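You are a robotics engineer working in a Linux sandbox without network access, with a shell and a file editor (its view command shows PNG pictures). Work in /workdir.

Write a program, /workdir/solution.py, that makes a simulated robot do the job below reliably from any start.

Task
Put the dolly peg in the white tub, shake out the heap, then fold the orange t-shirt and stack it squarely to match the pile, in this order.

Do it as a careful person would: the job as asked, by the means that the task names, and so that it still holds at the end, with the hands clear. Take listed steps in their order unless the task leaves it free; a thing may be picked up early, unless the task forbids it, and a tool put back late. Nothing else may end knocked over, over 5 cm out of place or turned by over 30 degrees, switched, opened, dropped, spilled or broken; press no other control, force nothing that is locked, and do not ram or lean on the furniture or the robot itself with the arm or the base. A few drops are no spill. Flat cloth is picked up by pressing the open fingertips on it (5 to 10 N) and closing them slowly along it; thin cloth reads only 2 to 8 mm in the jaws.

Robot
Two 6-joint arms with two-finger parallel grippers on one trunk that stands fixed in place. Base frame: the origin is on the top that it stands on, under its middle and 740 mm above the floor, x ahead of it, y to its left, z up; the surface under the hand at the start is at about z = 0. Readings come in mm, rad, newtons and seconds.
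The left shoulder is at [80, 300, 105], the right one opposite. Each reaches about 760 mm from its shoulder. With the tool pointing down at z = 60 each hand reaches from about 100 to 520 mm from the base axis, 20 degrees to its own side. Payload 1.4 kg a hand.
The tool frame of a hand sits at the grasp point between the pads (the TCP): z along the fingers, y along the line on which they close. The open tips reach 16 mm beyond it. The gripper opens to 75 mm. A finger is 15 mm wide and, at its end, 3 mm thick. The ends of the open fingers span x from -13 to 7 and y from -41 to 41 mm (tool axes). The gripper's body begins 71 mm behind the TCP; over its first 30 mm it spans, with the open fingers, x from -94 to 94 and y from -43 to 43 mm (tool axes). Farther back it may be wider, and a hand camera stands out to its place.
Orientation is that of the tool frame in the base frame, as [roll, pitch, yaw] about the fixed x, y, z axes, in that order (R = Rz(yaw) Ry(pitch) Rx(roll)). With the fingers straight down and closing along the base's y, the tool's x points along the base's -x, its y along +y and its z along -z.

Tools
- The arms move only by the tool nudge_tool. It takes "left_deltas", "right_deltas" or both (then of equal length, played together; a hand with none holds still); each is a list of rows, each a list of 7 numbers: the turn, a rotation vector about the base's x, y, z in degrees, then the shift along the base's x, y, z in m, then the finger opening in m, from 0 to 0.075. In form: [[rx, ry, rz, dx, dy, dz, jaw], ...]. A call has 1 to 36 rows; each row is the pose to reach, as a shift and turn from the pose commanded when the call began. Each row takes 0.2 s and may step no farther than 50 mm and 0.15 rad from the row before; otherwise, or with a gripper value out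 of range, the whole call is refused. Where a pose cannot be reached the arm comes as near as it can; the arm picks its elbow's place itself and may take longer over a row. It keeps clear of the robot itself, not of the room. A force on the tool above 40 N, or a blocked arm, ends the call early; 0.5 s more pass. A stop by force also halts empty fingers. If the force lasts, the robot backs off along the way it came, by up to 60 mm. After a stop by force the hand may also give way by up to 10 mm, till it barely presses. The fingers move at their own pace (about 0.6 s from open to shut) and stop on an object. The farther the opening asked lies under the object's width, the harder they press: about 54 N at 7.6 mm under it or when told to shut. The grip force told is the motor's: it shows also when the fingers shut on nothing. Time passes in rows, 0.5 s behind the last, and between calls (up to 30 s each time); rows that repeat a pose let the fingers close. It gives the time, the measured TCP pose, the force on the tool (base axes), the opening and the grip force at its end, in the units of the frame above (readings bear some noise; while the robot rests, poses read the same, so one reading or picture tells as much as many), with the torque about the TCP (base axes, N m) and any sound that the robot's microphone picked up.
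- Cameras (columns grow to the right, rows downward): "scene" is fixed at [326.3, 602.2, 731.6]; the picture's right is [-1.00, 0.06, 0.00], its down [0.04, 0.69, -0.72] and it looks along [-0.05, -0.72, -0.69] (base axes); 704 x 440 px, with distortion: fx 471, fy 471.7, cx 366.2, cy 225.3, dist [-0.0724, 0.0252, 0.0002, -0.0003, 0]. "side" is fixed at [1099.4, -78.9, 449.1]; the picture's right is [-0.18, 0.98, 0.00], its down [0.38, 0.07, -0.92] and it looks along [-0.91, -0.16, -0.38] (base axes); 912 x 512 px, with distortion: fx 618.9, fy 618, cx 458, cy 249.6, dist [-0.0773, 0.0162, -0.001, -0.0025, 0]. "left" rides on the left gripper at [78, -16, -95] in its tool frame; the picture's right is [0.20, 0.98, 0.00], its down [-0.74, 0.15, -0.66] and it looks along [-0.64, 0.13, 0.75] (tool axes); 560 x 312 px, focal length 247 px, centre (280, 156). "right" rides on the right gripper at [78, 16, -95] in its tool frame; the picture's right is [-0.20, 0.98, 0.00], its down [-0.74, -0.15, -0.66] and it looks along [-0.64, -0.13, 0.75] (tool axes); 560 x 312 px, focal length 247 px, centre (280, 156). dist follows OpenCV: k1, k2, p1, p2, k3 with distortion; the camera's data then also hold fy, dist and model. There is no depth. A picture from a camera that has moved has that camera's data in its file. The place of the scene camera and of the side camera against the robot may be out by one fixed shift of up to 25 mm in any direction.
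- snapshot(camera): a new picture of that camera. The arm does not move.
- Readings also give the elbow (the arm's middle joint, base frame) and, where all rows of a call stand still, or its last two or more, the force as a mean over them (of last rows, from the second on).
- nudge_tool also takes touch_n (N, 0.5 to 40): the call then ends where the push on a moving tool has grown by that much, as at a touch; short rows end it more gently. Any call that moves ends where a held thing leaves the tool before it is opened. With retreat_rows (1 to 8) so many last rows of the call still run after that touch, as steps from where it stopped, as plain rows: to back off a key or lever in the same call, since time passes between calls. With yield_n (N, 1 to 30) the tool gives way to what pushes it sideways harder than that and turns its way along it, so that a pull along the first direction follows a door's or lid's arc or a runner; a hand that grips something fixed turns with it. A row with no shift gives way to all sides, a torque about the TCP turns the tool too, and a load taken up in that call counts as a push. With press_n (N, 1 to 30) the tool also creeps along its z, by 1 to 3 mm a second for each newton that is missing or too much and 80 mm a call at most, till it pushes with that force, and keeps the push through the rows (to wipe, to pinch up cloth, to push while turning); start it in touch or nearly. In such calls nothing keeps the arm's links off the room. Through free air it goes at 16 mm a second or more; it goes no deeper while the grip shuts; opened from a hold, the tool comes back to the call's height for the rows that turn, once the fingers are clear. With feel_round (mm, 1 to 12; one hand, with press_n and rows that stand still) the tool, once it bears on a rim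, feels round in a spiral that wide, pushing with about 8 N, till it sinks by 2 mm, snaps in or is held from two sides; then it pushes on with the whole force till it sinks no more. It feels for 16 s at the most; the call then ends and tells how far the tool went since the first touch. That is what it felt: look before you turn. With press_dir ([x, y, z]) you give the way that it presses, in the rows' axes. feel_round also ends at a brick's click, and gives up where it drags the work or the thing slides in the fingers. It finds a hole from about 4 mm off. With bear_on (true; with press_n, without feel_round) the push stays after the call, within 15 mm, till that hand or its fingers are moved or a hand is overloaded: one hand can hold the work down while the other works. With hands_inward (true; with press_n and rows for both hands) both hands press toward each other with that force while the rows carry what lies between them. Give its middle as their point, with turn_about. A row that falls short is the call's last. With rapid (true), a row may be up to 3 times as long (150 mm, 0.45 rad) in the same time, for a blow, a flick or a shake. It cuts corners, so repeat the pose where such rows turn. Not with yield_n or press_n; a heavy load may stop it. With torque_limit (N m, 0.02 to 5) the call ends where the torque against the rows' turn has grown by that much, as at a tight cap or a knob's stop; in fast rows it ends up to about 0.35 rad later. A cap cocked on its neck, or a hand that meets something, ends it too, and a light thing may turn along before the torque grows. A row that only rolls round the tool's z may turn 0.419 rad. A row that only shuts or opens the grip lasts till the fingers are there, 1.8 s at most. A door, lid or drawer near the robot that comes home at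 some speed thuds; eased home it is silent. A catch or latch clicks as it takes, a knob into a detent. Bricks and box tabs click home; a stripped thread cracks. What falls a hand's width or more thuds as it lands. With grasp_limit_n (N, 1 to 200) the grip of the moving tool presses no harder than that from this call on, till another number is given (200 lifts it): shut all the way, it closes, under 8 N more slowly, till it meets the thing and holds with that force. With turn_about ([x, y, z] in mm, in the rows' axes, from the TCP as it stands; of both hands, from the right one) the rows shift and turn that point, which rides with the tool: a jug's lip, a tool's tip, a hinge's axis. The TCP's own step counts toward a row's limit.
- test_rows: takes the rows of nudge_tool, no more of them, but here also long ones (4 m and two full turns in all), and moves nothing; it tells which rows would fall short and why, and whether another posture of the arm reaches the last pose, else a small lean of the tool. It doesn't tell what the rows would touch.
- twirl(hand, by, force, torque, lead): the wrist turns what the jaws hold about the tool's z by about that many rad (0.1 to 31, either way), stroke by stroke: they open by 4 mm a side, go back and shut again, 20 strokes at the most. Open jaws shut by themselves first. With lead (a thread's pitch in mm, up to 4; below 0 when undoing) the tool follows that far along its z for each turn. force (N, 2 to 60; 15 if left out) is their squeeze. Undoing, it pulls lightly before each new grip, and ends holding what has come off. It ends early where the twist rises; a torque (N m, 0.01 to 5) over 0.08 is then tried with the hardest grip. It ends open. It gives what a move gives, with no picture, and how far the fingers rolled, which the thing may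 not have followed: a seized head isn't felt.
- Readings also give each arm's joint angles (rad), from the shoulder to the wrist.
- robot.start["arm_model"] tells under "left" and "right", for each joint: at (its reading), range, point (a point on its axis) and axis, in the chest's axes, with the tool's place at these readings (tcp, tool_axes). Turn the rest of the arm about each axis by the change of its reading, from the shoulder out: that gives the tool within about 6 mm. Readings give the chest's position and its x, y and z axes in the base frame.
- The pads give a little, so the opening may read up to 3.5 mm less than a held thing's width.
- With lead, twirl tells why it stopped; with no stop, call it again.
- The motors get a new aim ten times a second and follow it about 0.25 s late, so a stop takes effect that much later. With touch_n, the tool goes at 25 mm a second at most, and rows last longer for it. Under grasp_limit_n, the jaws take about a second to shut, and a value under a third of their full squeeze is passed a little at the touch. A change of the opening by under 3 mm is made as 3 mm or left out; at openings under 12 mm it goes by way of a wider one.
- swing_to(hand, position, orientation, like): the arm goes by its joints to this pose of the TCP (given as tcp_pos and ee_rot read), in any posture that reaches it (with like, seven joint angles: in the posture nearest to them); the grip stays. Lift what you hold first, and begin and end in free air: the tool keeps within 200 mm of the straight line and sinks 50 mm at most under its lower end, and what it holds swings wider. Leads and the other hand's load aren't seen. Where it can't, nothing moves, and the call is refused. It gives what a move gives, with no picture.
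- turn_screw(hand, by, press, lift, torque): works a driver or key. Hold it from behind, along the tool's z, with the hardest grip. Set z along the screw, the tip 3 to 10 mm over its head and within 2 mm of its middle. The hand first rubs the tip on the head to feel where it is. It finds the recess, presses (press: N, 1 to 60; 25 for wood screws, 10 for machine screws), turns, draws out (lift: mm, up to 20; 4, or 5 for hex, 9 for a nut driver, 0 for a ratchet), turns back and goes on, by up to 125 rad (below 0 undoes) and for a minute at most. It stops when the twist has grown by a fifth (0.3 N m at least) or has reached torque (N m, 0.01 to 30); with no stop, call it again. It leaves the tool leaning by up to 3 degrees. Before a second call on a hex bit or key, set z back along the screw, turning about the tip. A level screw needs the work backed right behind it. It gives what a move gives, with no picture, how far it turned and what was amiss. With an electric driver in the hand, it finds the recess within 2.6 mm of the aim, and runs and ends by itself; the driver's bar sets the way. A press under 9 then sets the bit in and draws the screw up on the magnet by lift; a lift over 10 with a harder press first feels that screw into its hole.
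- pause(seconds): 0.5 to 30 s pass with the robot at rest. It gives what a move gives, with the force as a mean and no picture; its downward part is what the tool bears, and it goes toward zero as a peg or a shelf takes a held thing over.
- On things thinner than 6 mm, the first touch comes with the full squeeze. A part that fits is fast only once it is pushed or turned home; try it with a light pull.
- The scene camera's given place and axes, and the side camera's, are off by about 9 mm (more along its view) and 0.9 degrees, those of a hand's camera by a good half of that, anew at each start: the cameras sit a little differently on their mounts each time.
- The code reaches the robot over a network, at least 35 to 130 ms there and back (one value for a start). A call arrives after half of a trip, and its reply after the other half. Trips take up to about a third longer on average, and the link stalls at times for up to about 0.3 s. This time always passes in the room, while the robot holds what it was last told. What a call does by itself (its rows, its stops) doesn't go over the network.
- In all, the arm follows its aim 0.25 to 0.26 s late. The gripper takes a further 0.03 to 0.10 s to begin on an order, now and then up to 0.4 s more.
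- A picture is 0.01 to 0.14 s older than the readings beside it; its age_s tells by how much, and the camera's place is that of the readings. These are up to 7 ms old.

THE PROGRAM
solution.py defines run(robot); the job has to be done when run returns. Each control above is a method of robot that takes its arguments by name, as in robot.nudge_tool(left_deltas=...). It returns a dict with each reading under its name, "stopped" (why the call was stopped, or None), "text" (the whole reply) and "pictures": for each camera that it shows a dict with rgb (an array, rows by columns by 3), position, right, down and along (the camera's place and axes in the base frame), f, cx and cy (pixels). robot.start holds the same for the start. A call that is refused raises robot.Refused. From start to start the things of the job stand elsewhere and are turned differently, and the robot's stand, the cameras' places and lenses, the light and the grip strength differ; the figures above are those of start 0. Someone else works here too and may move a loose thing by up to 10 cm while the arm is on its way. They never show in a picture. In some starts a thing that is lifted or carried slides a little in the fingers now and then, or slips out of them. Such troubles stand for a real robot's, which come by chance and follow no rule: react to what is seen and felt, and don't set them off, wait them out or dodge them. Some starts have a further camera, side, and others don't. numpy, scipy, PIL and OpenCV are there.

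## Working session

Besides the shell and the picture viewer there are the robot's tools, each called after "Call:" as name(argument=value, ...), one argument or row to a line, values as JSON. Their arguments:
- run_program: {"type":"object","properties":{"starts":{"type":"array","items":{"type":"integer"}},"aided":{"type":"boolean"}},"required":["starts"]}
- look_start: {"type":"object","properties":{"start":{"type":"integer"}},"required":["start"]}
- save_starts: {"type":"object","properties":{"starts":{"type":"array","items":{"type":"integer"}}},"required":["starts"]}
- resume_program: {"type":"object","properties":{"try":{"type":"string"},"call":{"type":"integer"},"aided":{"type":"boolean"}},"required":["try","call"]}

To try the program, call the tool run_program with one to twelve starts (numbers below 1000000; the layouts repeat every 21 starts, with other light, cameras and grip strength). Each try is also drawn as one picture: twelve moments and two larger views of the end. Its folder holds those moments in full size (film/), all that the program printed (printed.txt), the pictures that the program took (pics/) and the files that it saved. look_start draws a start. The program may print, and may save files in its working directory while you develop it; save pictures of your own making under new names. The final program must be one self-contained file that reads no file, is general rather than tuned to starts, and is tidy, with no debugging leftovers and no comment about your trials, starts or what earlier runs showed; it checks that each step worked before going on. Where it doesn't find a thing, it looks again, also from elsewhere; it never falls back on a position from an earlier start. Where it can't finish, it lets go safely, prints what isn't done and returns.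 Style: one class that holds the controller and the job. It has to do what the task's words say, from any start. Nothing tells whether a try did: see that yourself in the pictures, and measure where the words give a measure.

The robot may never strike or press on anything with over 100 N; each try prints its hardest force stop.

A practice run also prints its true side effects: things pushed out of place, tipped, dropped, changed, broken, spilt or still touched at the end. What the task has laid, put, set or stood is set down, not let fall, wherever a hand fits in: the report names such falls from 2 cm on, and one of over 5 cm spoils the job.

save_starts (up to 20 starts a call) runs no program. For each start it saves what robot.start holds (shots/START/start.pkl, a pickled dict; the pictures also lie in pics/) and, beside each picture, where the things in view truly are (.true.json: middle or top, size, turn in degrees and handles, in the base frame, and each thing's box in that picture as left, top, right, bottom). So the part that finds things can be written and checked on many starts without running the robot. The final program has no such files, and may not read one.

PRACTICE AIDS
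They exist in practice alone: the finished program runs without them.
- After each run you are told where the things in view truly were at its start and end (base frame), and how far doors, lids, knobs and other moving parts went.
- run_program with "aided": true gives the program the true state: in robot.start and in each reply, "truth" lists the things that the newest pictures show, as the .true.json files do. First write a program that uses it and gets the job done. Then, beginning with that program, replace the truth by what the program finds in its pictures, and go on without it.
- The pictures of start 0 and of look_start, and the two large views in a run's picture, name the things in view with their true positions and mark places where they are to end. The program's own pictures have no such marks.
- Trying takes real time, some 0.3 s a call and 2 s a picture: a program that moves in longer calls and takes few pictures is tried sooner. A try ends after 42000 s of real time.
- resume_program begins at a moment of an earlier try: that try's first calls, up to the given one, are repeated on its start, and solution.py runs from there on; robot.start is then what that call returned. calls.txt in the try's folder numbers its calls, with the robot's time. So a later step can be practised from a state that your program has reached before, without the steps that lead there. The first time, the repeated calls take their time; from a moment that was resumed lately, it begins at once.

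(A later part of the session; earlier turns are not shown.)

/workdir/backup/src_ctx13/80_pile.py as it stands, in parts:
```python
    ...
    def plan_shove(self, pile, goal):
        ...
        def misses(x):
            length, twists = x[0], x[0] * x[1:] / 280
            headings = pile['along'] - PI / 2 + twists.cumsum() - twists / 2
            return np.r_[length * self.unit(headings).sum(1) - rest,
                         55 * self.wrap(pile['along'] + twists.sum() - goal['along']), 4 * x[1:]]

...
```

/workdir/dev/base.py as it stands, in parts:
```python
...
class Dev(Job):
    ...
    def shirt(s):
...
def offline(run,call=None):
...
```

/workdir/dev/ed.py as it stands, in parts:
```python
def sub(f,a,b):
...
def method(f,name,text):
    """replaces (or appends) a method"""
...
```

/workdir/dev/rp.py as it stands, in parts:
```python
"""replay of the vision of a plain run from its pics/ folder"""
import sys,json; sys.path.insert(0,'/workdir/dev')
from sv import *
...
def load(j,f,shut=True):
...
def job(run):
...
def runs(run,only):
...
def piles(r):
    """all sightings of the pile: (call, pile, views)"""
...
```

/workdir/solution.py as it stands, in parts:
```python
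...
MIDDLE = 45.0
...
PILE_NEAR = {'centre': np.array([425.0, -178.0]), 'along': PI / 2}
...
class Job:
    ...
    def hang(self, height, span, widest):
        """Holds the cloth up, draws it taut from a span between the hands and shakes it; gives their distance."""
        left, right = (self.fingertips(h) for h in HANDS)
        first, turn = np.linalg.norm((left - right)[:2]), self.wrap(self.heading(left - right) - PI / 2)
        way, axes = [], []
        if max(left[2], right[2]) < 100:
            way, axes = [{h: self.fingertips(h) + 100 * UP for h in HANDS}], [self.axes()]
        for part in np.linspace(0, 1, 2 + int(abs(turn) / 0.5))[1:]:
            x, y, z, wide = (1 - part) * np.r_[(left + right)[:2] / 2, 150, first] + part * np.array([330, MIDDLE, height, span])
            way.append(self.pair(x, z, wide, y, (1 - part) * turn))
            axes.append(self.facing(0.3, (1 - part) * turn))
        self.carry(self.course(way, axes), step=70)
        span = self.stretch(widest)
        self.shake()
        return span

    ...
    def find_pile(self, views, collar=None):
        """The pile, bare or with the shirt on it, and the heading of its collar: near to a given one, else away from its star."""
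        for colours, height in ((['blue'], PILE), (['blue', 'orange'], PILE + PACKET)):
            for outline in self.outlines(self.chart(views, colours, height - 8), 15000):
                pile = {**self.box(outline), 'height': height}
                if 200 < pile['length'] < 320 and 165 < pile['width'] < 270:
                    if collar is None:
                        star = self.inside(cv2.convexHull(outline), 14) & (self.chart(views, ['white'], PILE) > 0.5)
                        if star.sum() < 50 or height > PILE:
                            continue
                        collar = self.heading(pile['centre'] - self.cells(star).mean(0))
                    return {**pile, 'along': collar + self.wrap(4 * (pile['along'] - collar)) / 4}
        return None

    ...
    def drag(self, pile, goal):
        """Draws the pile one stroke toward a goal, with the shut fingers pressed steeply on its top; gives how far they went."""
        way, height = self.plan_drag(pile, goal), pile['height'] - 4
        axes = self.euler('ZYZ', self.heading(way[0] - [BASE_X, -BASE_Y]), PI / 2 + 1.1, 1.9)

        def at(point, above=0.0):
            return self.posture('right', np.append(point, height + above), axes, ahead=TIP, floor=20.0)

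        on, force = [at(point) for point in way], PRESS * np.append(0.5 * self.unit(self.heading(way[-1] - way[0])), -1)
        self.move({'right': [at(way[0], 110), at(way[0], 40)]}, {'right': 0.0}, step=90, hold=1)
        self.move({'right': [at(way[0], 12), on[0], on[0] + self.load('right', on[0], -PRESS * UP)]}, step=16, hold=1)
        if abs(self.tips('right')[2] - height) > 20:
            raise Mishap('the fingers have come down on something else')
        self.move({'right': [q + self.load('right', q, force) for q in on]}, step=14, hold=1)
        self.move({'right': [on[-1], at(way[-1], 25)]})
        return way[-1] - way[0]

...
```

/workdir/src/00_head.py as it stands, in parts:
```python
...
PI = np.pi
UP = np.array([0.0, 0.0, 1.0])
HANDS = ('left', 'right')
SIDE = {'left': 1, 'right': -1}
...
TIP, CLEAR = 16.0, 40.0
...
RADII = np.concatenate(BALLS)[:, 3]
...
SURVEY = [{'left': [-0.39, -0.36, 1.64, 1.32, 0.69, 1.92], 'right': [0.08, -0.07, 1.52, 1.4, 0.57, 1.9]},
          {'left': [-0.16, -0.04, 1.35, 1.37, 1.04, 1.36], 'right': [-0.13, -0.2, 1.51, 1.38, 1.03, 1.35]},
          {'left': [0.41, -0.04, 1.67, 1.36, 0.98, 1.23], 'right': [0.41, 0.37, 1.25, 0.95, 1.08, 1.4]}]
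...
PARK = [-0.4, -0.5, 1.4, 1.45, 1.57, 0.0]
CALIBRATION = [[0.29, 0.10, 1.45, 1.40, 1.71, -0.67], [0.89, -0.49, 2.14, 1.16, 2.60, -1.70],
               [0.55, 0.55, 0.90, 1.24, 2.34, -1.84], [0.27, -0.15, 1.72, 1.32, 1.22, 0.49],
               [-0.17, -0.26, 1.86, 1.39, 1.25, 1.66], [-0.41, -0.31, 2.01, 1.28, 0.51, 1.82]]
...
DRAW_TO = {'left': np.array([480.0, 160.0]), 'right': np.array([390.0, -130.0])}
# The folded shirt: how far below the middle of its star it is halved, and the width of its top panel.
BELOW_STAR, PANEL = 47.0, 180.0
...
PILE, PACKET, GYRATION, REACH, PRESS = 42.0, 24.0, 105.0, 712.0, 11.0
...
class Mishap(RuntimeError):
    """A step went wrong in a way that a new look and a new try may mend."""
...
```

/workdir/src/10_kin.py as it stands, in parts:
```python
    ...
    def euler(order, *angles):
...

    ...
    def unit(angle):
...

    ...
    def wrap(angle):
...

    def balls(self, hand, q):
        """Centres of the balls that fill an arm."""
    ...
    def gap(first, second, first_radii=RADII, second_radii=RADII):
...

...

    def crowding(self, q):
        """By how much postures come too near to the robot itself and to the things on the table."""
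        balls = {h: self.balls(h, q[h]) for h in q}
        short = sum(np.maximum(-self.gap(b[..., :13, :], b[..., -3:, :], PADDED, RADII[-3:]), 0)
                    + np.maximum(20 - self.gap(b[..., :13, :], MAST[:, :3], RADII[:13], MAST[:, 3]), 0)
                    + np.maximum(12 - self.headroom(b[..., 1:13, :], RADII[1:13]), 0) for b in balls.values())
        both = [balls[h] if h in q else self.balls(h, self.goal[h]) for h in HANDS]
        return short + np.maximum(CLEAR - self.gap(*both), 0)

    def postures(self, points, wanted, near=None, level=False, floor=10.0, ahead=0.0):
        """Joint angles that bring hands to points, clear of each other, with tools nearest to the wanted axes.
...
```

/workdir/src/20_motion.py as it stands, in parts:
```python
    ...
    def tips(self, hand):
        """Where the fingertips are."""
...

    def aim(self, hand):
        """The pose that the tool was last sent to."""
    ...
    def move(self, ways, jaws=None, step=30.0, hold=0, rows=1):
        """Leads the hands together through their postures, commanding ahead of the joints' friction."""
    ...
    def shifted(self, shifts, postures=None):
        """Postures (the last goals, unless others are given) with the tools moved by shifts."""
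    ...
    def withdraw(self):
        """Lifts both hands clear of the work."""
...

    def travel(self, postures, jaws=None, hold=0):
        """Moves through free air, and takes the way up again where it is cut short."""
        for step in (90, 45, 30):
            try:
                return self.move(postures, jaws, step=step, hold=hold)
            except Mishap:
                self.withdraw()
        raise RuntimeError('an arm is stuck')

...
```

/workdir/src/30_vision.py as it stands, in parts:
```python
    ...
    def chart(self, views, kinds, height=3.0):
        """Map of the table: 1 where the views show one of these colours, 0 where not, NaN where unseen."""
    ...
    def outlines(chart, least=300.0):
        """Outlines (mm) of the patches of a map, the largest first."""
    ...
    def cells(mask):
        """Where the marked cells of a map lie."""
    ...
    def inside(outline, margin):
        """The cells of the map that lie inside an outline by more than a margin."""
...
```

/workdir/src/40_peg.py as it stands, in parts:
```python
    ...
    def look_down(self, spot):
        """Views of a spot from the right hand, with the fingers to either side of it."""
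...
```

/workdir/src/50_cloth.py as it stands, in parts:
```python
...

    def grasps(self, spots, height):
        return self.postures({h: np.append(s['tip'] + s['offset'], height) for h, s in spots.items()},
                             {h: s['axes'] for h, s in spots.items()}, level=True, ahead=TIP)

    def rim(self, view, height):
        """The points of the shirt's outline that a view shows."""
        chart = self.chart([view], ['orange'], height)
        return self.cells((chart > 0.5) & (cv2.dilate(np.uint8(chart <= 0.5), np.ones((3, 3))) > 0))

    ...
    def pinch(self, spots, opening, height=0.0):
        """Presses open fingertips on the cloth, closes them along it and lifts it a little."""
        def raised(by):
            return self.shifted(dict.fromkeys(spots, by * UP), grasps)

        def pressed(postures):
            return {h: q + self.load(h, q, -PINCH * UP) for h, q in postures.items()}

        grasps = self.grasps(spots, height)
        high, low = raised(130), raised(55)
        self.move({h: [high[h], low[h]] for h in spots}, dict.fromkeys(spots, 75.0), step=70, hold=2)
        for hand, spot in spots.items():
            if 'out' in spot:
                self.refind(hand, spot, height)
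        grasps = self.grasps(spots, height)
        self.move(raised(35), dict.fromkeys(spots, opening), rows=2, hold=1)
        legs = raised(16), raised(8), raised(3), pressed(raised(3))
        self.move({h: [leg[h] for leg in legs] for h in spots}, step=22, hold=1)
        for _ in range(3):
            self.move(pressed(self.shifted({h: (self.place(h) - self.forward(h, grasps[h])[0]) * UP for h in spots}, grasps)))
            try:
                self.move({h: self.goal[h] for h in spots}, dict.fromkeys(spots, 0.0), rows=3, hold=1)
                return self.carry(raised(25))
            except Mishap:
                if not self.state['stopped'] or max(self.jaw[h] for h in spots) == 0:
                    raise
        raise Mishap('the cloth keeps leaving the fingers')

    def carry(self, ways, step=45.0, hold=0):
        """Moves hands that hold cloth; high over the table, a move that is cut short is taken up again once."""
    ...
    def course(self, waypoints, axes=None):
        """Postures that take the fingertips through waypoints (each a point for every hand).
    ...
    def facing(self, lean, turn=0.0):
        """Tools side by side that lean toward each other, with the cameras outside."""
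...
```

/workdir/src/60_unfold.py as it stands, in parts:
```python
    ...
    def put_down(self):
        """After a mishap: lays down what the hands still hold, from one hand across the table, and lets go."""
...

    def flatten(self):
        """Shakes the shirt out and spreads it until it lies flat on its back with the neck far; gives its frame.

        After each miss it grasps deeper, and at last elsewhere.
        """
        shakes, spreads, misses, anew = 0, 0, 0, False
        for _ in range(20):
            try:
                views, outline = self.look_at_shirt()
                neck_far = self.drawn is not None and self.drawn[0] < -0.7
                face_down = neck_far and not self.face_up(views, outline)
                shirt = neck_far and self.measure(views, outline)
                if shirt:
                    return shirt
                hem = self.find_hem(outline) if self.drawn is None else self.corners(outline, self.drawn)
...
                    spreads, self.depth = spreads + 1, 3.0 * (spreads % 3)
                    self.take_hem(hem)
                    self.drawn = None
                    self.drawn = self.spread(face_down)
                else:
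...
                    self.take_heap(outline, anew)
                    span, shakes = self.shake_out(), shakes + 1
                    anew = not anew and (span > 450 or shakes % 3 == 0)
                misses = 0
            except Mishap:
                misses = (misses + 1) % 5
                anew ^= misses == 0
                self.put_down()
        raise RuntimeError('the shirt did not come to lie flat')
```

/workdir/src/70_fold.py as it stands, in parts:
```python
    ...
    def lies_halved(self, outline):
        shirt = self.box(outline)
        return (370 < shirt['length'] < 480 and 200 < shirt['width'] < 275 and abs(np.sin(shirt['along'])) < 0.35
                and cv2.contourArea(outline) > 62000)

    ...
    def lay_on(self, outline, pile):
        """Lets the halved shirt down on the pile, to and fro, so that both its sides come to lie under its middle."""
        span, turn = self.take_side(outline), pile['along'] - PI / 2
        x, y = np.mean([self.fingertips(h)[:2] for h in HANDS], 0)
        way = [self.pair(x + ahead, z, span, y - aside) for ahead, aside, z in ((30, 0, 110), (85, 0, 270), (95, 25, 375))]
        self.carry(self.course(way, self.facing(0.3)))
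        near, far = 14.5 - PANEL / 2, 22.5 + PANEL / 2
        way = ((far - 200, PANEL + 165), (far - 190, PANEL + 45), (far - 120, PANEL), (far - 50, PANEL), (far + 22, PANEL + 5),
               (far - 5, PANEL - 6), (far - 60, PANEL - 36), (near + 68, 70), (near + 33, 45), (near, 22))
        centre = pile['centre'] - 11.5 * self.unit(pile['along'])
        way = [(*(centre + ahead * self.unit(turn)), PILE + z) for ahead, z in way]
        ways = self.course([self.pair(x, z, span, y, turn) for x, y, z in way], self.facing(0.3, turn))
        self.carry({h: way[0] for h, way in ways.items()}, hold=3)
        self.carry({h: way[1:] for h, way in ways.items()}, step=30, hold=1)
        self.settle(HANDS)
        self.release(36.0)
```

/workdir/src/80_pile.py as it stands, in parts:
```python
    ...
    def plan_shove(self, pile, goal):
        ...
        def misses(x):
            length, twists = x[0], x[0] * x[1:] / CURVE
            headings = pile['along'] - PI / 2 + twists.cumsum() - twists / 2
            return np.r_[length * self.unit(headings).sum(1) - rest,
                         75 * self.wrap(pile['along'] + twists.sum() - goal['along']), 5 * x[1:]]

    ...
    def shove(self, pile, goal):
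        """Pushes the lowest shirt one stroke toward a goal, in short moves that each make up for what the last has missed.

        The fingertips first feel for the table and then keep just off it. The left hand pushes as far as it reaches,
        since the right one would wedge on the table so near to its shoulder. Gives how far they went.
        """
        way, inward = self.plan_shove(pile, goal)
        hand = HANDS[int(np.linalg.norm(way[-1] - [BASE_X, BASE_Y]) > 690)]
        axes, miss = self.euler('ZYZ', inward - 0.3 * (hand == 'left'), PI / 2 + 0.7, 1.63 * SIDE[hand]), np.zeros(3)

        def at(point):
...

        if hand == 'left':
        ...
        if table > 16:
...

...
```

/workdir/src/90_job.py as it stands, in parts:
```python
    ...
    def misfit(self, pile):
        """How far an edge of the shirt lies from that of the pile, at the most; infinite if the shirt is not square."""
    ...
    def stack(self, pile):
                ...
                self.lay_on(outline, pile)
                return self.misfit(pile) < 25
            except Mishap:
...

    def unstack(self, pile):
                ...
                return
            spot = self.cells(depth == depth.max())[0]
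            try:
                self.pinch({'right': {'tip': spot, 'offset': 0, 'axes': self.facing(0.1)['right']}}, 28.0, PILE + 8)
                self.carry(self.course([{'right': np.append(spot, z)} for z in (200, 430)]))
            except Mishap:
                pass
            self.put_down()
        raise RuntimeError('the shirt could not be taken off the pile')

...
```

View /workdir/view/a.png

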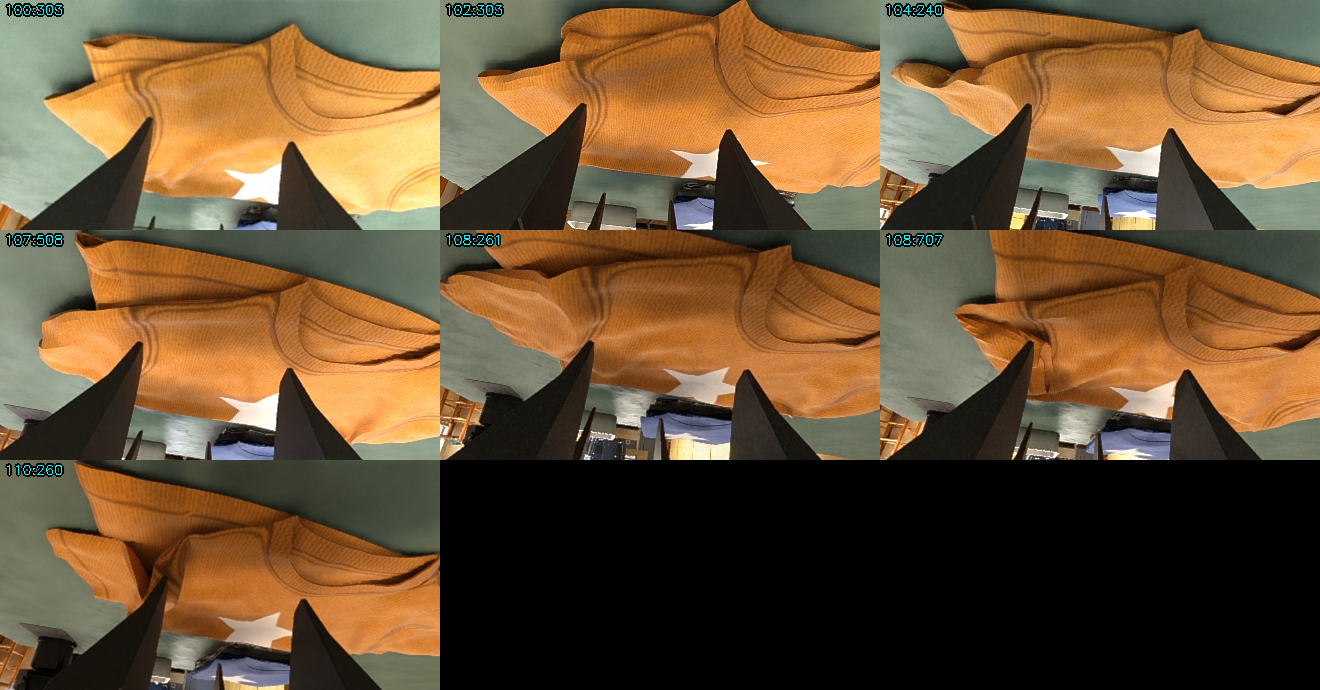

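```bash
cd /workdir; cat > /tmp/e.py <<'EOF'
import sys; sys.path.insert(0,'/workdir/dev')
from ed import *
sub('20','''    def travel(self, postures, jaws=None, hold=0):''','''    def route(self, postures):
        """Ways to postures that keep the arms apart: direct, else one after the other, else with one parked meanwhile."""
        def room(legs):
            paths = ([self.goal[h]] + [leg.get(h, self.goal[h]) for leg in legs] for h in HANDS)
            return min(self.gap(*(self.balls(h, np.linspace(path[:-1], path[1:], 14)[1:]) for h, path in zip(HANDS, paths))).min(),
                       CLEAR / 2)

        routes = [[postures]] + [[{h: postures[h]}, postures] for h in postures]
        routes += [[{h: PARK}, {**postures, h: PARK}, postures] for h in postures]
        legs = max(routes, key=room)
        return {h: [leg.get(h, self.goal[h]) for leg in legs] for h in postures}

    def travel(self, postures, jaws=None, hold=0):''')
sub('20',"return self.move(postures, jaws, step=step, hold=hold)","return self.move(self.route(postures), jaws, step=step, hold=hold)")
sub('50',"""        high, low = raised(130), raised(55)
        self.move({h: [high[h], low[h]] for h in spots}, dict""","""        high, low = self.route(raised(130)), raised(55)
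        self.move({h: [*high[h], low[h]] for h in spots}, dict""")
sub('70',"370 < shirt['length'] < 480","370 < shirt['length'] < 520")
sub('70',"11.5 * self.unit","8.5 * self.unit")
sub('80',"75 * self.wrap(pile['along'] + twists.sum()","55 * self.wrap(pile['along'] + twists.sum()")
sub('80',"""        axes, miss = self.euler('ZYZ', inward - 0.3 * (hand == 'left'), PI / 2 + 0.7, 1.63 * SIDE[hand]), np.zeros(3)
""","""        slant = -0.3 * (hand == 'left')
        way = way + 37 * slant * self.unit(inward + PI / 2)
        axes, miss = self.euler('ZYZ', inward + slant, PI / 2 + 0.7, 1.63 * SIDE[hand]), np.zeros(3)
""")
sub('80',"""        since the right one would wedge on the table so near to its shoulder. Gives how far they went.""",
"""        since the right one would wedge on the table so near to its shoulder; its fingers come aslant and so touch to the
        left of their tips. Gives how far they went.""")
method('90','on_pile','')
method('90','misfit','''
    def lies_neatly(self, pile):
        """Whether the shirt lies square on the pile, edge over edge and with its star in the middle."""
        axes = np.array([self.unit(pile['along']), self.unit(pile['along'] + PI / 2)])
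        half, height = np.array([pile['length'], pile['width']]) / 2, PILE + PACKET + 4
        self.withdraw()
        self.travel({'left': PARK})
        views = self.look_down(pile['centre']) + self.look_down(pile['centre'] - 0.7 * half @ axes)
        for outline in self.outlines(self.chart(views, ['orange'], height), 20000)[:1]:
            hull = cv2.convexHull(outline)[:, 0]
            star = self.cells(self.inside(hull, 10) & (self.chart(views, ['white', 'pale'], height) > 0.5))
            hull, star = (np.float32((points - pile['centre']) @ axes.T) for points in (hull, star))
            beyond = np.array([hull.max(0), -hull.min(0)]) - half
            return (-22 < beyond.min() and beyond.max() < 19 and cv2.contourArea(hull) > 0.85 * np.ptp(hull, axis=0).prod()
                    and len(star) > 300 and abs(star[:, 1].mean() - (hull[:, 1].max() + hull[:, 1].min()) / 2) < 22)
        return False
''')
sub('90',"return self.misfit(pile) < 25","return self.lies_neatly(pile)")
sub('60',"        for _ in range(20):\n","        while self.state['time_s'] < PATIENCE:\n")
sub('00',"# The folded shirt:","# The time (s) after which the shirt is not taken up for flattening any more.\nPATIENCE = 2600.0\n# The folded shirt:")
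EOF
python3 /tmp/e.py; cat > /tmp/t.py <<'EOF'
import sys; sys.path.insert(0,'/workdir/dev')
from rp import *
import re,collections
# clearance of the direct free-air paths in logged runs
stat=collections.defaultdict(list)
for d in sorted(glob.glob('/workdir/runs/05[5-8]_*')):
    r=d.split('/')[-1]
    try: j=offline(r)
    except IndexError: continue
    names={int(m[1]):m[2] for m in re.finditer(r'^\[(\d+)\] (\S+)',open(d+'/log.txt').read(),re.M)}
    cur={}; prev=''; f=open(d+'/dyn.pkl','rb')
    while True:
        try: n,D=pickle.load(f)
        except EOFError: break
        new={h:D[h][0]+j.error[h][:6] for h in D}; nm=names.get(n,'')
        if len(cur)==2 and (nm.startswith(('travel','take_heap')) or (nm.startswith('pinch') and not prev.startswith('pinch'))):
            g=j.gap(*[j.balls(h,np.linspace(cur[h],new.get(h,cur[h]),14)[1:]) for h in HANDS]).min()
            j.goal=dict(cur); w=j.route(new); k=len(next(iter(w.values())))
            g2=j.gap(*[j.balls(h,np.linspace(([cur[h]]+w.get(h,[cur[h]]*k))[:-1],w.get(h,[cur[h]]*k),14)[1:]) for h in HANDS]).min()
            stat[nm].append((round(g),k,round(g2),r[4:]+f':{n}'))
        cur.update(new); prev=nm
for k,v in stat.items(): print(k,len(v),sum(x[1]>1 for x in v),sorted(v)[:5])
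j=job('059_start105')
for ql,qr in (([0.56,1.03,0.58,0.93,1.74,0.39],[1.44,0.32,1.73,1.05,1.7,-1.76]),([0.49,1.01,0.61,1.13,1.8,0.64],[1.36,0.29,1.72,1.12,1.53,-1.81])):
    j.goal={'left':np.array(ql)+j.error['left'][:6],'right':np.array(qr)+j.error['right'][:6]}
    j.goal=j.shifted({h:(170-j.aim(h)[0][2])*UP for h in HANDS}); w=j.route(SURVEY[2]); print(len(w['left']),j.gap(*[j.balls(h,np.linspace(([j.goal[h]]+w[h])[:-1],w[h],14)[1:]) for h in HANDS]).min(0))
EOF
python3 /tmp/t.py
```

```text
travel<calibrate 308 44 [(-1, 2, 3, 'start21:8'), (0, 2, 5, 'start12:8'), (1, 2, 6, 'start75:8'), (2, 2, 6, 'start12:8'), (2, 2, 6, 'start44:8')]
travel<look_down 2114 0 [(189, 1, 189, 'start44:306'), (189, 1, 189, 'start71:330'), (189, 1, 189, 'start71:348'), (189, 1, 189, 'start72:390'), (189, 1, 189, 'start72:408')]
travel<survey 923 3 [(-25, 2, -14, 'start64:416'), (-9, 2, 40, 'start64:435'), (-4, 3, 21, 'start64:418'), (60, 1, 60, 'start74:242'), (61, 1, 61, 'start73:604')]
take_heap<flatten 139 0 [(114, 1, 114, 'start75:107'), (115, 1, 115, 'start1:102'), (115, 1, 115, 'start43:103'), (116, 1, 116, 'start64:103'), (116, 1, 116, 'start72:103')]
pinch<take_heap 97 0 [(36, 1, 36, 'start11:100'), (37, 1, 37, 'start43:105'), (41, 1, 41, 'start10:108'), (41, 1, 41, 'start46:109'), (41, 1, 41, 'start80:97')]
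pinch<take_hem 105 2 [(-26, 3, -14, 'start64:406'), (-21, 3, -6, 'start64:445'), (-17, 1, -17, 'start64:429'), (40, 1, 40, 'start64:383'), (42, 1, 42, 'start73:556')]
pinch<take_line 66 0 [(37, 1, 37, 'start10:264'), (37, 1, 37, 'start11:316'), (37, 1, 37, 'start18:319'), (37, 1, 37, 'start61:268'), (37, 1, 37, 'start74:320')]
travel<fold_and_stack 33 0 [(311, 1, 311, 'start10:200'), (311, 1, 311, 'start11:252'), (311, 1, 311, 'start12:266'), (311, 1, 311, 'start15:283'), (311, 1, 311, 'start16:378')]
travel<on_pile 33 0 [(97, 1, 97, 'start18:340'), (98, 1, 98, 'start50:286'), (99, 1, 99, 'start12:351'), (100, 1, 100, 'start1:336'), (100, 1, 100, 'start45:301')]
travel<return_pile 12 0 [(457, 1, 457, 'start15:373'), (457, 1, 457, 'start21:300'), (458, 1, 458, 'start10:290'), (458, 1, 458, 'start11:342'), (458, 1, 458, 'start12:356')]
travel<put_back 43 0 [(114, 1, 114, 'start64:463'), (196, 1, 196, 'start82:746'), (281, 1, 281, 'start68:103'), (305, 1, 305, 'start71:617'), (305, 1, 305, 'start72:704')]
pinch<take_tips 20 0 [(41, 1, 41, 'start73:144'), (47, 1, 47, 'start82:691'), (74, 1, 74, 'start82:656'), (89, 1, 89, 'start73:640'), (93, 1, 93, 'start73:467')]
travel<unstack 24 0 [(169, 1, 169, 'start16:496'), (169, 1, 169, 'start17:364'), (169, 1, 169, 'start17:383'), (169, 1, 169, 'start44:304'), (169, 1, 169, 'start71:328')]
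pinch<unstack 15 0 [(342, 1, 342, 'start75:453'), (371, 1, 371, 'start72:394'), (380, 1, 380, 'start82:344'), (381, 1, 381, 'start75:435'), (392, 1, 392, 'start71:334')]
travel<look_at_pile 314 0 [(113, 1, 113, 'start9:160'), (127, 1, 127, 'start48:323'), (130, 1, 130, 'start12:175'), (130, 1, 130, 'start12:187'), (130, 1, 130, 'start12:199')]
travel 18 0 [(311, 1, 311, 'start11:77'), (311, 1, 311, 'start12:85'), (311, 1, 311, 'start13:77'), (311, 1, 311, 'start1:81'), (311, 1, 311, 'start20:104')]
pinch 10 0 [(32, 1, 32, 'start11:55'), (36, 1, 36, 'start1:59'), (39, 1, 39, 'start12:63'), (46, 1, 46, 'start20:59'), (46, 1, 46, 'start9:59')]
travel<shove 190 0 [(40, 1, 40, 'start11:143'), (40, 1, 40, 'start1:163'), (40, 1, 40, 'start43:351'), (40, 1, 40, 'start9:147'), (41, 1, 41, 'start12:151')]
3 [ 75.2  125.91 100.91]
3 [ 66.   146.7  100.91]
```

```bash
cd /workdir; grep -E '^\[(40[5-9]|41[0-9]|42[89]|43[0-5]|44[5-9])\]' runs/058_start64/log.txt | cut -c1-210; python3 - <<'EOF'
import sys; sys.path.insert(0,'/workdir/dev')
from base import *
j=offline('058_start64'); C=CALIBRATION+[None]
for a,b in zip(CALIBRATION,CALIBRATION[1:]):
    print(j.gap(*[j.balls(h,np.linspace(a,b,10)) for h in HANDS]).round())
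B=[j.balls(h,np.array(CALIBRATION[2])) for h in HANDS]; d=np.linalg.norm(B[0][:,None]-B[1],axis=-1)-RADII[:,None]-RADII; print(np.unravel_index(d.argmin(),d.shape),B[0][:9].round())
EOF
```

```text
[406] pinch<take_hem t=575/5745  |l (438,115,69) e(-3,3,-2) F(-3,3,-2) w=74.9 |r (232,227,68) e(-1,-3,0) F(-4,-6,-1) w=74.9
[409] pinch<take_hem t=577/5748  |l (407,140,58) e(7,-4,-4) F(4,-2,1) w=58.9 |r (229,228,71) e(3,-1,14) F(-4,-6,-1) w=58.9
[411] release<release t=579/5750  |l (407,139,58) e(7,-5,-4) F(3,-1,0) w=45.1 |r (229,228,71) e(3,-1,14) F(-4,-6,1) w=45.1
[412] release<release t=581/5762  |l (408,144,127) e(8,-1,1) F(0,0,-1) w=45.1 |r (223,227,117) e(-2,-2,-6) F(0,0,-1) w=45.1
[413] rise<withdraw t=582/5763  |l (406,143,168) e(6,-1,-2) F(-1,0,-2) w=45.1 |r (225,229,162) e(0,0,-8) F(2,5,0) w=45.1
[414] swing_to time_s: 582.5 left_tcp_pos: [403.5, 141.9, 170.4] left_ee_rot: [-3.039, 0.524, 2.208] left_contact_force: [-1.0, -1.0, -2.5] left_wrist_torque: [0.0, -0.05, -0.01] left_grip_width: 45.1 left_grip
[415] swing_to time_s: 583.2 left_tcp_pos: [402.7, 142.0, 170.5] left_ee_rot: [-3.025, 0.52, 2.239] left_contact_force: [-0.3, -0.9, -1.7] left_wrist_torque: [0.0, -0.05, -0.05] left_grip_width: 45.1 left_gripp
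[416] travel<survey t=585/5766 stopped in row 8 (left hand): the arm was blocked; the commanded pose is now the measured one |l (341,76,218) e(0,0,0) F(-12,8,0) w=0.0 |r (345,75,203) e(0,0,0) F(8,-3,-1) w=0.0
[417] swing_to time_s: 586.0 left_tcp_pos: [333.8, 79.9, 216.1] left_ee_rot: [-2.503, -0.075, -2.744] left_contact_force: [-0.9, 2.1, 3.0] left_wrist_torque: [0.05, -0.11, -0.01] left_grip_width: 0.0 left_gripp
[418] travel<survey t=588/5769  |l (257,77,224) e(-2,2,-1) F(4,0,2) w=0.0 |r (402,9,233) e(-38,16,7) F(1,1,-1) w=0.0
[429] pinch<take_hem t=596/5780  |l (401,172,176) e(-20,12,6) F(-3,2,-3) w=55.0 |r (256,167,210) e(-32,-10,21) F(-4,-3,-2) w=55.0
[431] release<release t=598/5781  |l (404,173,176) e(-16,13,6) F(-4,0,-2) w=45.1 |r (257,167,210) e(-31,-9,22) F(-3,-3,-2) w=45.1
[432] release<release t=600/5783  |l (412,171,240) e(-8,11,6) F(0,-1,-2) w=45.1 |r (265,175,264) e(-23,-1,10) F(1,1,-2) w=45.1
[433] swing_to time_s: 600.5 left_tcp_pos: [419.4, 161.2, 242.7] left_ee_rot: [2.899, 0.81, 1.478] left_contact_force: [1.4, 0.0, 1.2] left_wrist_torque: [-0.02, 0.1, 0.02] left_grip_width: 45.1 left_gripper_fo
[434] swing_to time_s: 601.3 left_tcp_pos: [420.9, 160.9, 243.2] left_ee_rot: [2.869, 0.803, 1.44] left_contact_force: [1.3, 0.3, 1.4] left_wrist_torque: [-0.03, 0.1, 0.02] left_grip_width: 45.1 left_gripper_fo
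[435] travel<survey t=604/5787  |l (256,78,223) e(-2,2,-2) F(4,0,2) w=0.0 |r (437,-10,217) e(-3,-2,-10) F(6,3,2) w=0.0
[445] pinch<take_hem t=612/5797  |l (438,113,71) e(-2,1,0) F(-3,2,-1) w=74.9 |r (224,232,76) e(-1,0,8) F(-3,-6,-1) w=74.9
[448] pinch<take_hem t=614/5806  |l (442,111,47) e(1,0,-4) F(4,-1,0) w=30.1 |r (223,232,37) e(2,-1,-11) F(5,6,-1) w=30.1
[449] pinch<take_hem t=616/5833  |l (439,114,19) e(7,-4,16) F(-2,1,7) w=29.8 |r (220,232,25) e(-2,13,40) F(-2,-3,7) w=30.1
[314. 276. 243. 215. 192. 174. 161. 153. 149. 148.]
[148. 119.  92.  67.  46.  29.  16.   9.   7.  11.]
[ 11.  55.  98. 141. 182. 222. 260. 280. 290. 284.]
[284. 260. 241. 227. 220. 221. 231. 250. 278. 315.]
[315. 332. 351. 372. 395. 420. 441. 442. 442. 438.]
(np.int64(11), np.int64(11)) [[537. 170. 278.]
 [502. 136. 286.]
 [498.  91. 307.]
 [450. 136. 290.]
 [463.  86. 266.]
 [445.  92. 330.]
 [493. 216. 426.]
 [472. 168. 398.]
 [448. 129. 379.]]
```

```bash
cd /workdir; cat > /tmp/e.py <<'EOF'
import sys; sys.path.insert(0,'/workdir/dev')
from ed import *
sub('00',"[0.55, 0.55, 0.90,","[0.51, 0.55, 0.90,")
sub('10','''    def crowding(self, q):''','''    def room(self, q):
        """The distance between the arms in postures; an arm that is not given stays at its goal."""
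        return self.gap(*(self.balls(h, q.get(h, self.goal[h])) for h in HANDS))

    def crowding(self, q):''')
method('20','route','''
    def route(self, postures):
        """Ways to postures that keep the arms apart: direct, else one after the other, else with one parked meanwhile."""
        def room(ways):
            paths = {h: np.linspace([self.goal[h], *way[:-1]], way, 14)[1:] for h, way in ways.items()}
            return min(self.room(paths).min(), CLEAR / 2)

        routes = [[postures]] + [[{h: postures[h]}, postures] for h in postures]
        routes += [[{h: PARK}, {**postures, h: PARK}, postures] for h in postures]
        return max(({h: [leg.get(h, self.goal[h]) for leg in legs] for h in postures} for legs in routes), key=room)
''')
method('50','grasps','''
    def grasps(self, spots, height):
        postures = self.postures({h: np.append(s['tip'] + s['offset'], height) for h, s in spots.items()},
                                 {h: s['axes'] for h, s in spots.items()}, level=True, ahead=TIP)
        if self.room(postures) < 10:
            raise Mishap('the arms would get in each other\\'s way')
        return postures
'''.replace("'the arms would get in each other\\'s way'","'the arms would meet'"))
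sub('60','''    def flatten(self):
        """Shakes the shirt out and spreads it until it lies flat on its back with the neck far; gives its frame.

        After each miss it grasps deeper, and at last elsewhere.''','''    def lay_across(self, hand, spot, height=0.0):
        """Lifts the shirt at a spot with one hand and lays it across the table."""
        self.travel({HANDS[hand == 'left']: PARK})
        self.pinch({hand: {'tip': spot, 'offset': 0, 'axes': self.facing(0.1)[hand]}}, 28.0, height)
        self.carry(self.course([{hand: np.append(spot, z)} for z in (200, 430)]))
        self.put_down()

    def flatten(self):
        """Shakes the shirt out and spreads it until it lies flat on its back with the neck far; gives its frame.

        After each miss it grasps deeper, and at last it lays the shirt elsewhere.''')
sub('60','''                else:
                    self.drawn, spreads, self.depth = None, 0, 18.0 * max(misses - 1, 0)
''','''                elif misses == 4:
                    spots = self.cells(self.inside(outline, 16))
                    spot = spots[np.linalg.norm(spots - [350, 0], axis=1).argmin()]
                    self.lay_across(HANDS[int(spot[1] < 0)], spot)
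                else:
                    self.drawn, spreads, self.depth = None, 0, 18.0 * max(misses - 1, 0)
''')
sub('90','''            spot = self.cells(depth == depth.max())[0]
            try:
                self.pinch({'right': {'tip': spot, 'offset': 0, 'axes': self.facing(0.1)['right']}}, 28.0, PILE + 8)
                self.carry(self.course([{'right': np.append(spot, z)} for z in (200, 430)]))
            except Mishap:
                pass
            self.put_down()
''','''            try:
                self.lay_across('right', self.cells(depth == depth.max())[0], PILE + 8)
            except Mishap:
                self.put_down()
''')
EOF
python3 /tmp/e.py; sed -n '/def put_down/,$p' src/60_unfold.py; python3 /tmp/t.py | cut -c1-150 | grep -E 'calib|survey|hem|^3'
```

```text
    def put_down(self):
        """After a mishap: lays down what the hands still hold, from one hand across the table, and lets go."""
        held = [h for h in HANDS if self.holds(h)]
        try:
            if len(held) == 1 and self.place(held[0])[2] > 130:
                self.move({HANDS[held[0] == 'left']: PARK}, step=90)
                way = ((0, 400), (0, 260), (150, 90), (230, 8))
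                self.move(self.course([{held[0]: np.array([370, y, z])} for y, z in way], self.facing(0.3)), step=45)
            elif held:
                spots = {h: self.tips(h)[:2] for h in held}
                self.move(self.course([{h: np.append(spot, self.level(spot) + 12) for h, spot in spots.items()}]), step=35)
            self.release()
        except Mishap:
            self.set_jaws(dict.fromkeys(HANDS, 45.0))

    def lay_across(self, hand, spot, height=0.0):
        """Lifts the shirt at a spot with one hand and lays it across the table."""
        self.travel({HANDS[hand == 'left']: PARK})
        self.pinch({hand: {'tip': spot, 'offset': 0, 'axes': self.facing(0.1)[hand]}}, 28.0, height)
        self.carry(self.course([{hand: np.append(spot, z)} for z in (200, 430)]))
        self.put_down()

    def flatten(self):
        """Shakes the shirt out and spreads it until it lies flat on its back with the neck far; gives its frame.

        After each miss it grasps deeper, and at last it lays the shirt elsewhere.
        """
        shakes, spreads, misses, anew = 0, 0, 0, False
        while self.state['time_s'] < PATIENCE:
            try:
                views, outline = self.look_at_shirt()
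                neck_far = self.drawn is not None and self.drawn[0] < -0.7
                face_down = neck_far and not self.face_up(views, outline)
                shirt = neck_far and self.measure(views, outline)
                if shirt:
                    return shirt
                hem = self.find_hem(outline) if self.drawn is None else self.corners(outline, self.drawn)
                if spreads < 5 and misses < 2 and hem and 240 < np.linalg.norm(hem[0] - hem[1]) < 350:
                    spreads, self.depth = spreads + 1, 3.0 * (spreads % 3)
                    self.take_hem(hem)
                    self.drawn = None
                    self.drawn = self.spread(face_down)
                elif misses == 4:
                    spots = self.cells(self.inside(outline, 16))
                    spot = spots[np.linalg.norm(spots - [350, 0], axis=1).argmin()]
                    self.lay_across(HANDS[int(spot[1] < 0)], spot)
                else:
                    self.drawn, spreads, self.depth = None, 0, 18.0 * max(misses - 1, 0)
                    self.take_heap(outline, anew)
                    span, shakes = self.shake_out(), shakes + 1
                    anew = not anew and (span > 450 or shakes % 3 == 0)
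                misses = 0
            except Mishap:
                misses = (misses + 1) % 5
                anew ^= misses == 0
                self.put_down()
        raise RuntimeError('the shirt did not come to lie flat')
travel<calibrate 308 44 [(-1, 2, 3, 'start21:8'), (0, 2, 5, 'start12:8'), (1, 2, 6, 'start75:8'), (2, 2, 6, 'start12:8'), (2, 2, 6, 'start44:8')]
travel<survey 923 3 [(-25, 2, -14, 'start64:416'), (-9, 2, 40, 'start64:435'), (-4, 3, 21, 'start64:418'), (60, 1, 60, 'start74:242'), (61, 1, 61, 'st
pinch<take_hem 105 2 [(-26, 3, -14, 'start64:406'), (-21, 3, -6, 'start64:445'), (-17, 1, -17, 'start64:429'), (40, 1, 40, 'start64:383'), (42, 1, 42,
3 [ 75.2  125.91 100.91]
3 [ 66.   146.7  100.91]
```

```bash
cd /workdir; python3 - <<'EOF'
import sys; sys.path.insert(0,'/workdir/dev')
from rp import *
for r in runs('059',[]):
    j,out=piles(r); bare=None
    for c,p,vs in out:
        if p['height']==PILE: bare=p; continue
        if bare is None or np.linalg.norm(bare['centre']-PILE_NEAR['centre'])>40 or np.linalg.norm(p['centre']-bare['centre'])>70: continue
        j.withdraw=lambda:None; j.travel=lambda *a:None; j.look_down=lambda s:list(vs)
        loc={}
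        def tr(f,e,a):
            if f.f_code.co_name!='lies_neatly': return None
            def t2(f,e,a):
                if e=='return': loc.update(f.f_locals)
                return t2
            return t2
        sys.settrace(tr); ok=j.lies_neatly(bare); sys.settrace(None)
        h=loc['hull']; s=loc['star']
        print(r,c,ok,I(loc['beyond'].ravel()),round(float(cv2.contourArea(h)/np.ptp(h,axis=0).prod()),2),len(s),round(float(s[:,1].mean()-(h[:,1].max()+h[:,1].min())/2)),round(float(s[:,0].mean()))); bare=None
EOF
cat src/*.py > solution.py; python3 -c "import solution"; awk 'length>128{print FILENAME": "FNR": "length}' src/*.py
```

```text
059_start100 323 True (1,-4,3,7) 0.91 1212 5 -58
059_start101 595 True (5,0,-4,-1) 0.89 1200 -4 -49
059_start102 323 True (-10,7,2,5) 0.89 986 3 -62
059_start103 270 True (1,-3,-4,-2) 0.94 1106 6 -56
059_start104 260 False (-13,3,19,-4) 0.89 1101 10 -71
059_start105 278 False (-2,-8,-1,13) 0.78 602 -1 -66
059_start106 336 True (-7,3,4,-2) 0.94 998 10 -64
059_start107 528 True (-8,-6,10,9) 0.89 1070 7 -74
059_start108 281 False (-12,-3,70,-14) 0.83 1185 7 -74
059_start108 727 True (-11,2,7,-2) 0.94 1110 -8 -68
059_start109 321 True (1,-1,-1,5) 0.91 1089 5 -60
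059_start110 280 True (-11,1,8,6) 0.9 1007 15 -72
059_start111 271 True (-1,-6,3,5) 0.9 1121 11 -61
src/60_unfold.py: 43: 129
src/80_pile.py: 5: 130
src/80_pile.py: 49: 129
```

```bash
cd /workdir; cat > /tmp/e.py <<'EOF'
import sys; sys.path.insert(0,'/workdir/dev')
from ed import *
sub('90',"> 0.85 * np.ptp(hull","> 0.87 * np.ptp(hull")
sub('80','''"""The pile, bare or with the shirt on it, and the heading of its collar: near to a given one, else away from its star."""''',
 '''"""The pile, bare or with the shirt on it; its collar heads near to a given way, else away from its star."""''')
sub('80','''"""Draws the pile one stroke toward a goal, with the shut fingers pressed steeply on its top; gives how far they went."""''',
 '''"""Draws the pile one stroke toward a goal, with the shut fingers pressed on its top; gives how far they went."""''')
sub('60',"""            x, y, z, wide = (1 - part) * np.r_[(left + right)[:2] / 2, 150, first] + part * np.array([330, MIDDLE, height, span])
""","""            x, y, z, wide = (1 - part) * np.r_[(left + right)[:2] / 2, 150, first] + part * np.r_[330, MIDDLE, height, span]
""")
EOF
python3 /tmp/e.py; cat src/*.py > solution.py; python3 -c "import solution"; cp solution.py backup/solution_060.py; diff backup/solution_059.py solution.py | grep -c '^[<>]'
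```

```text
134
```

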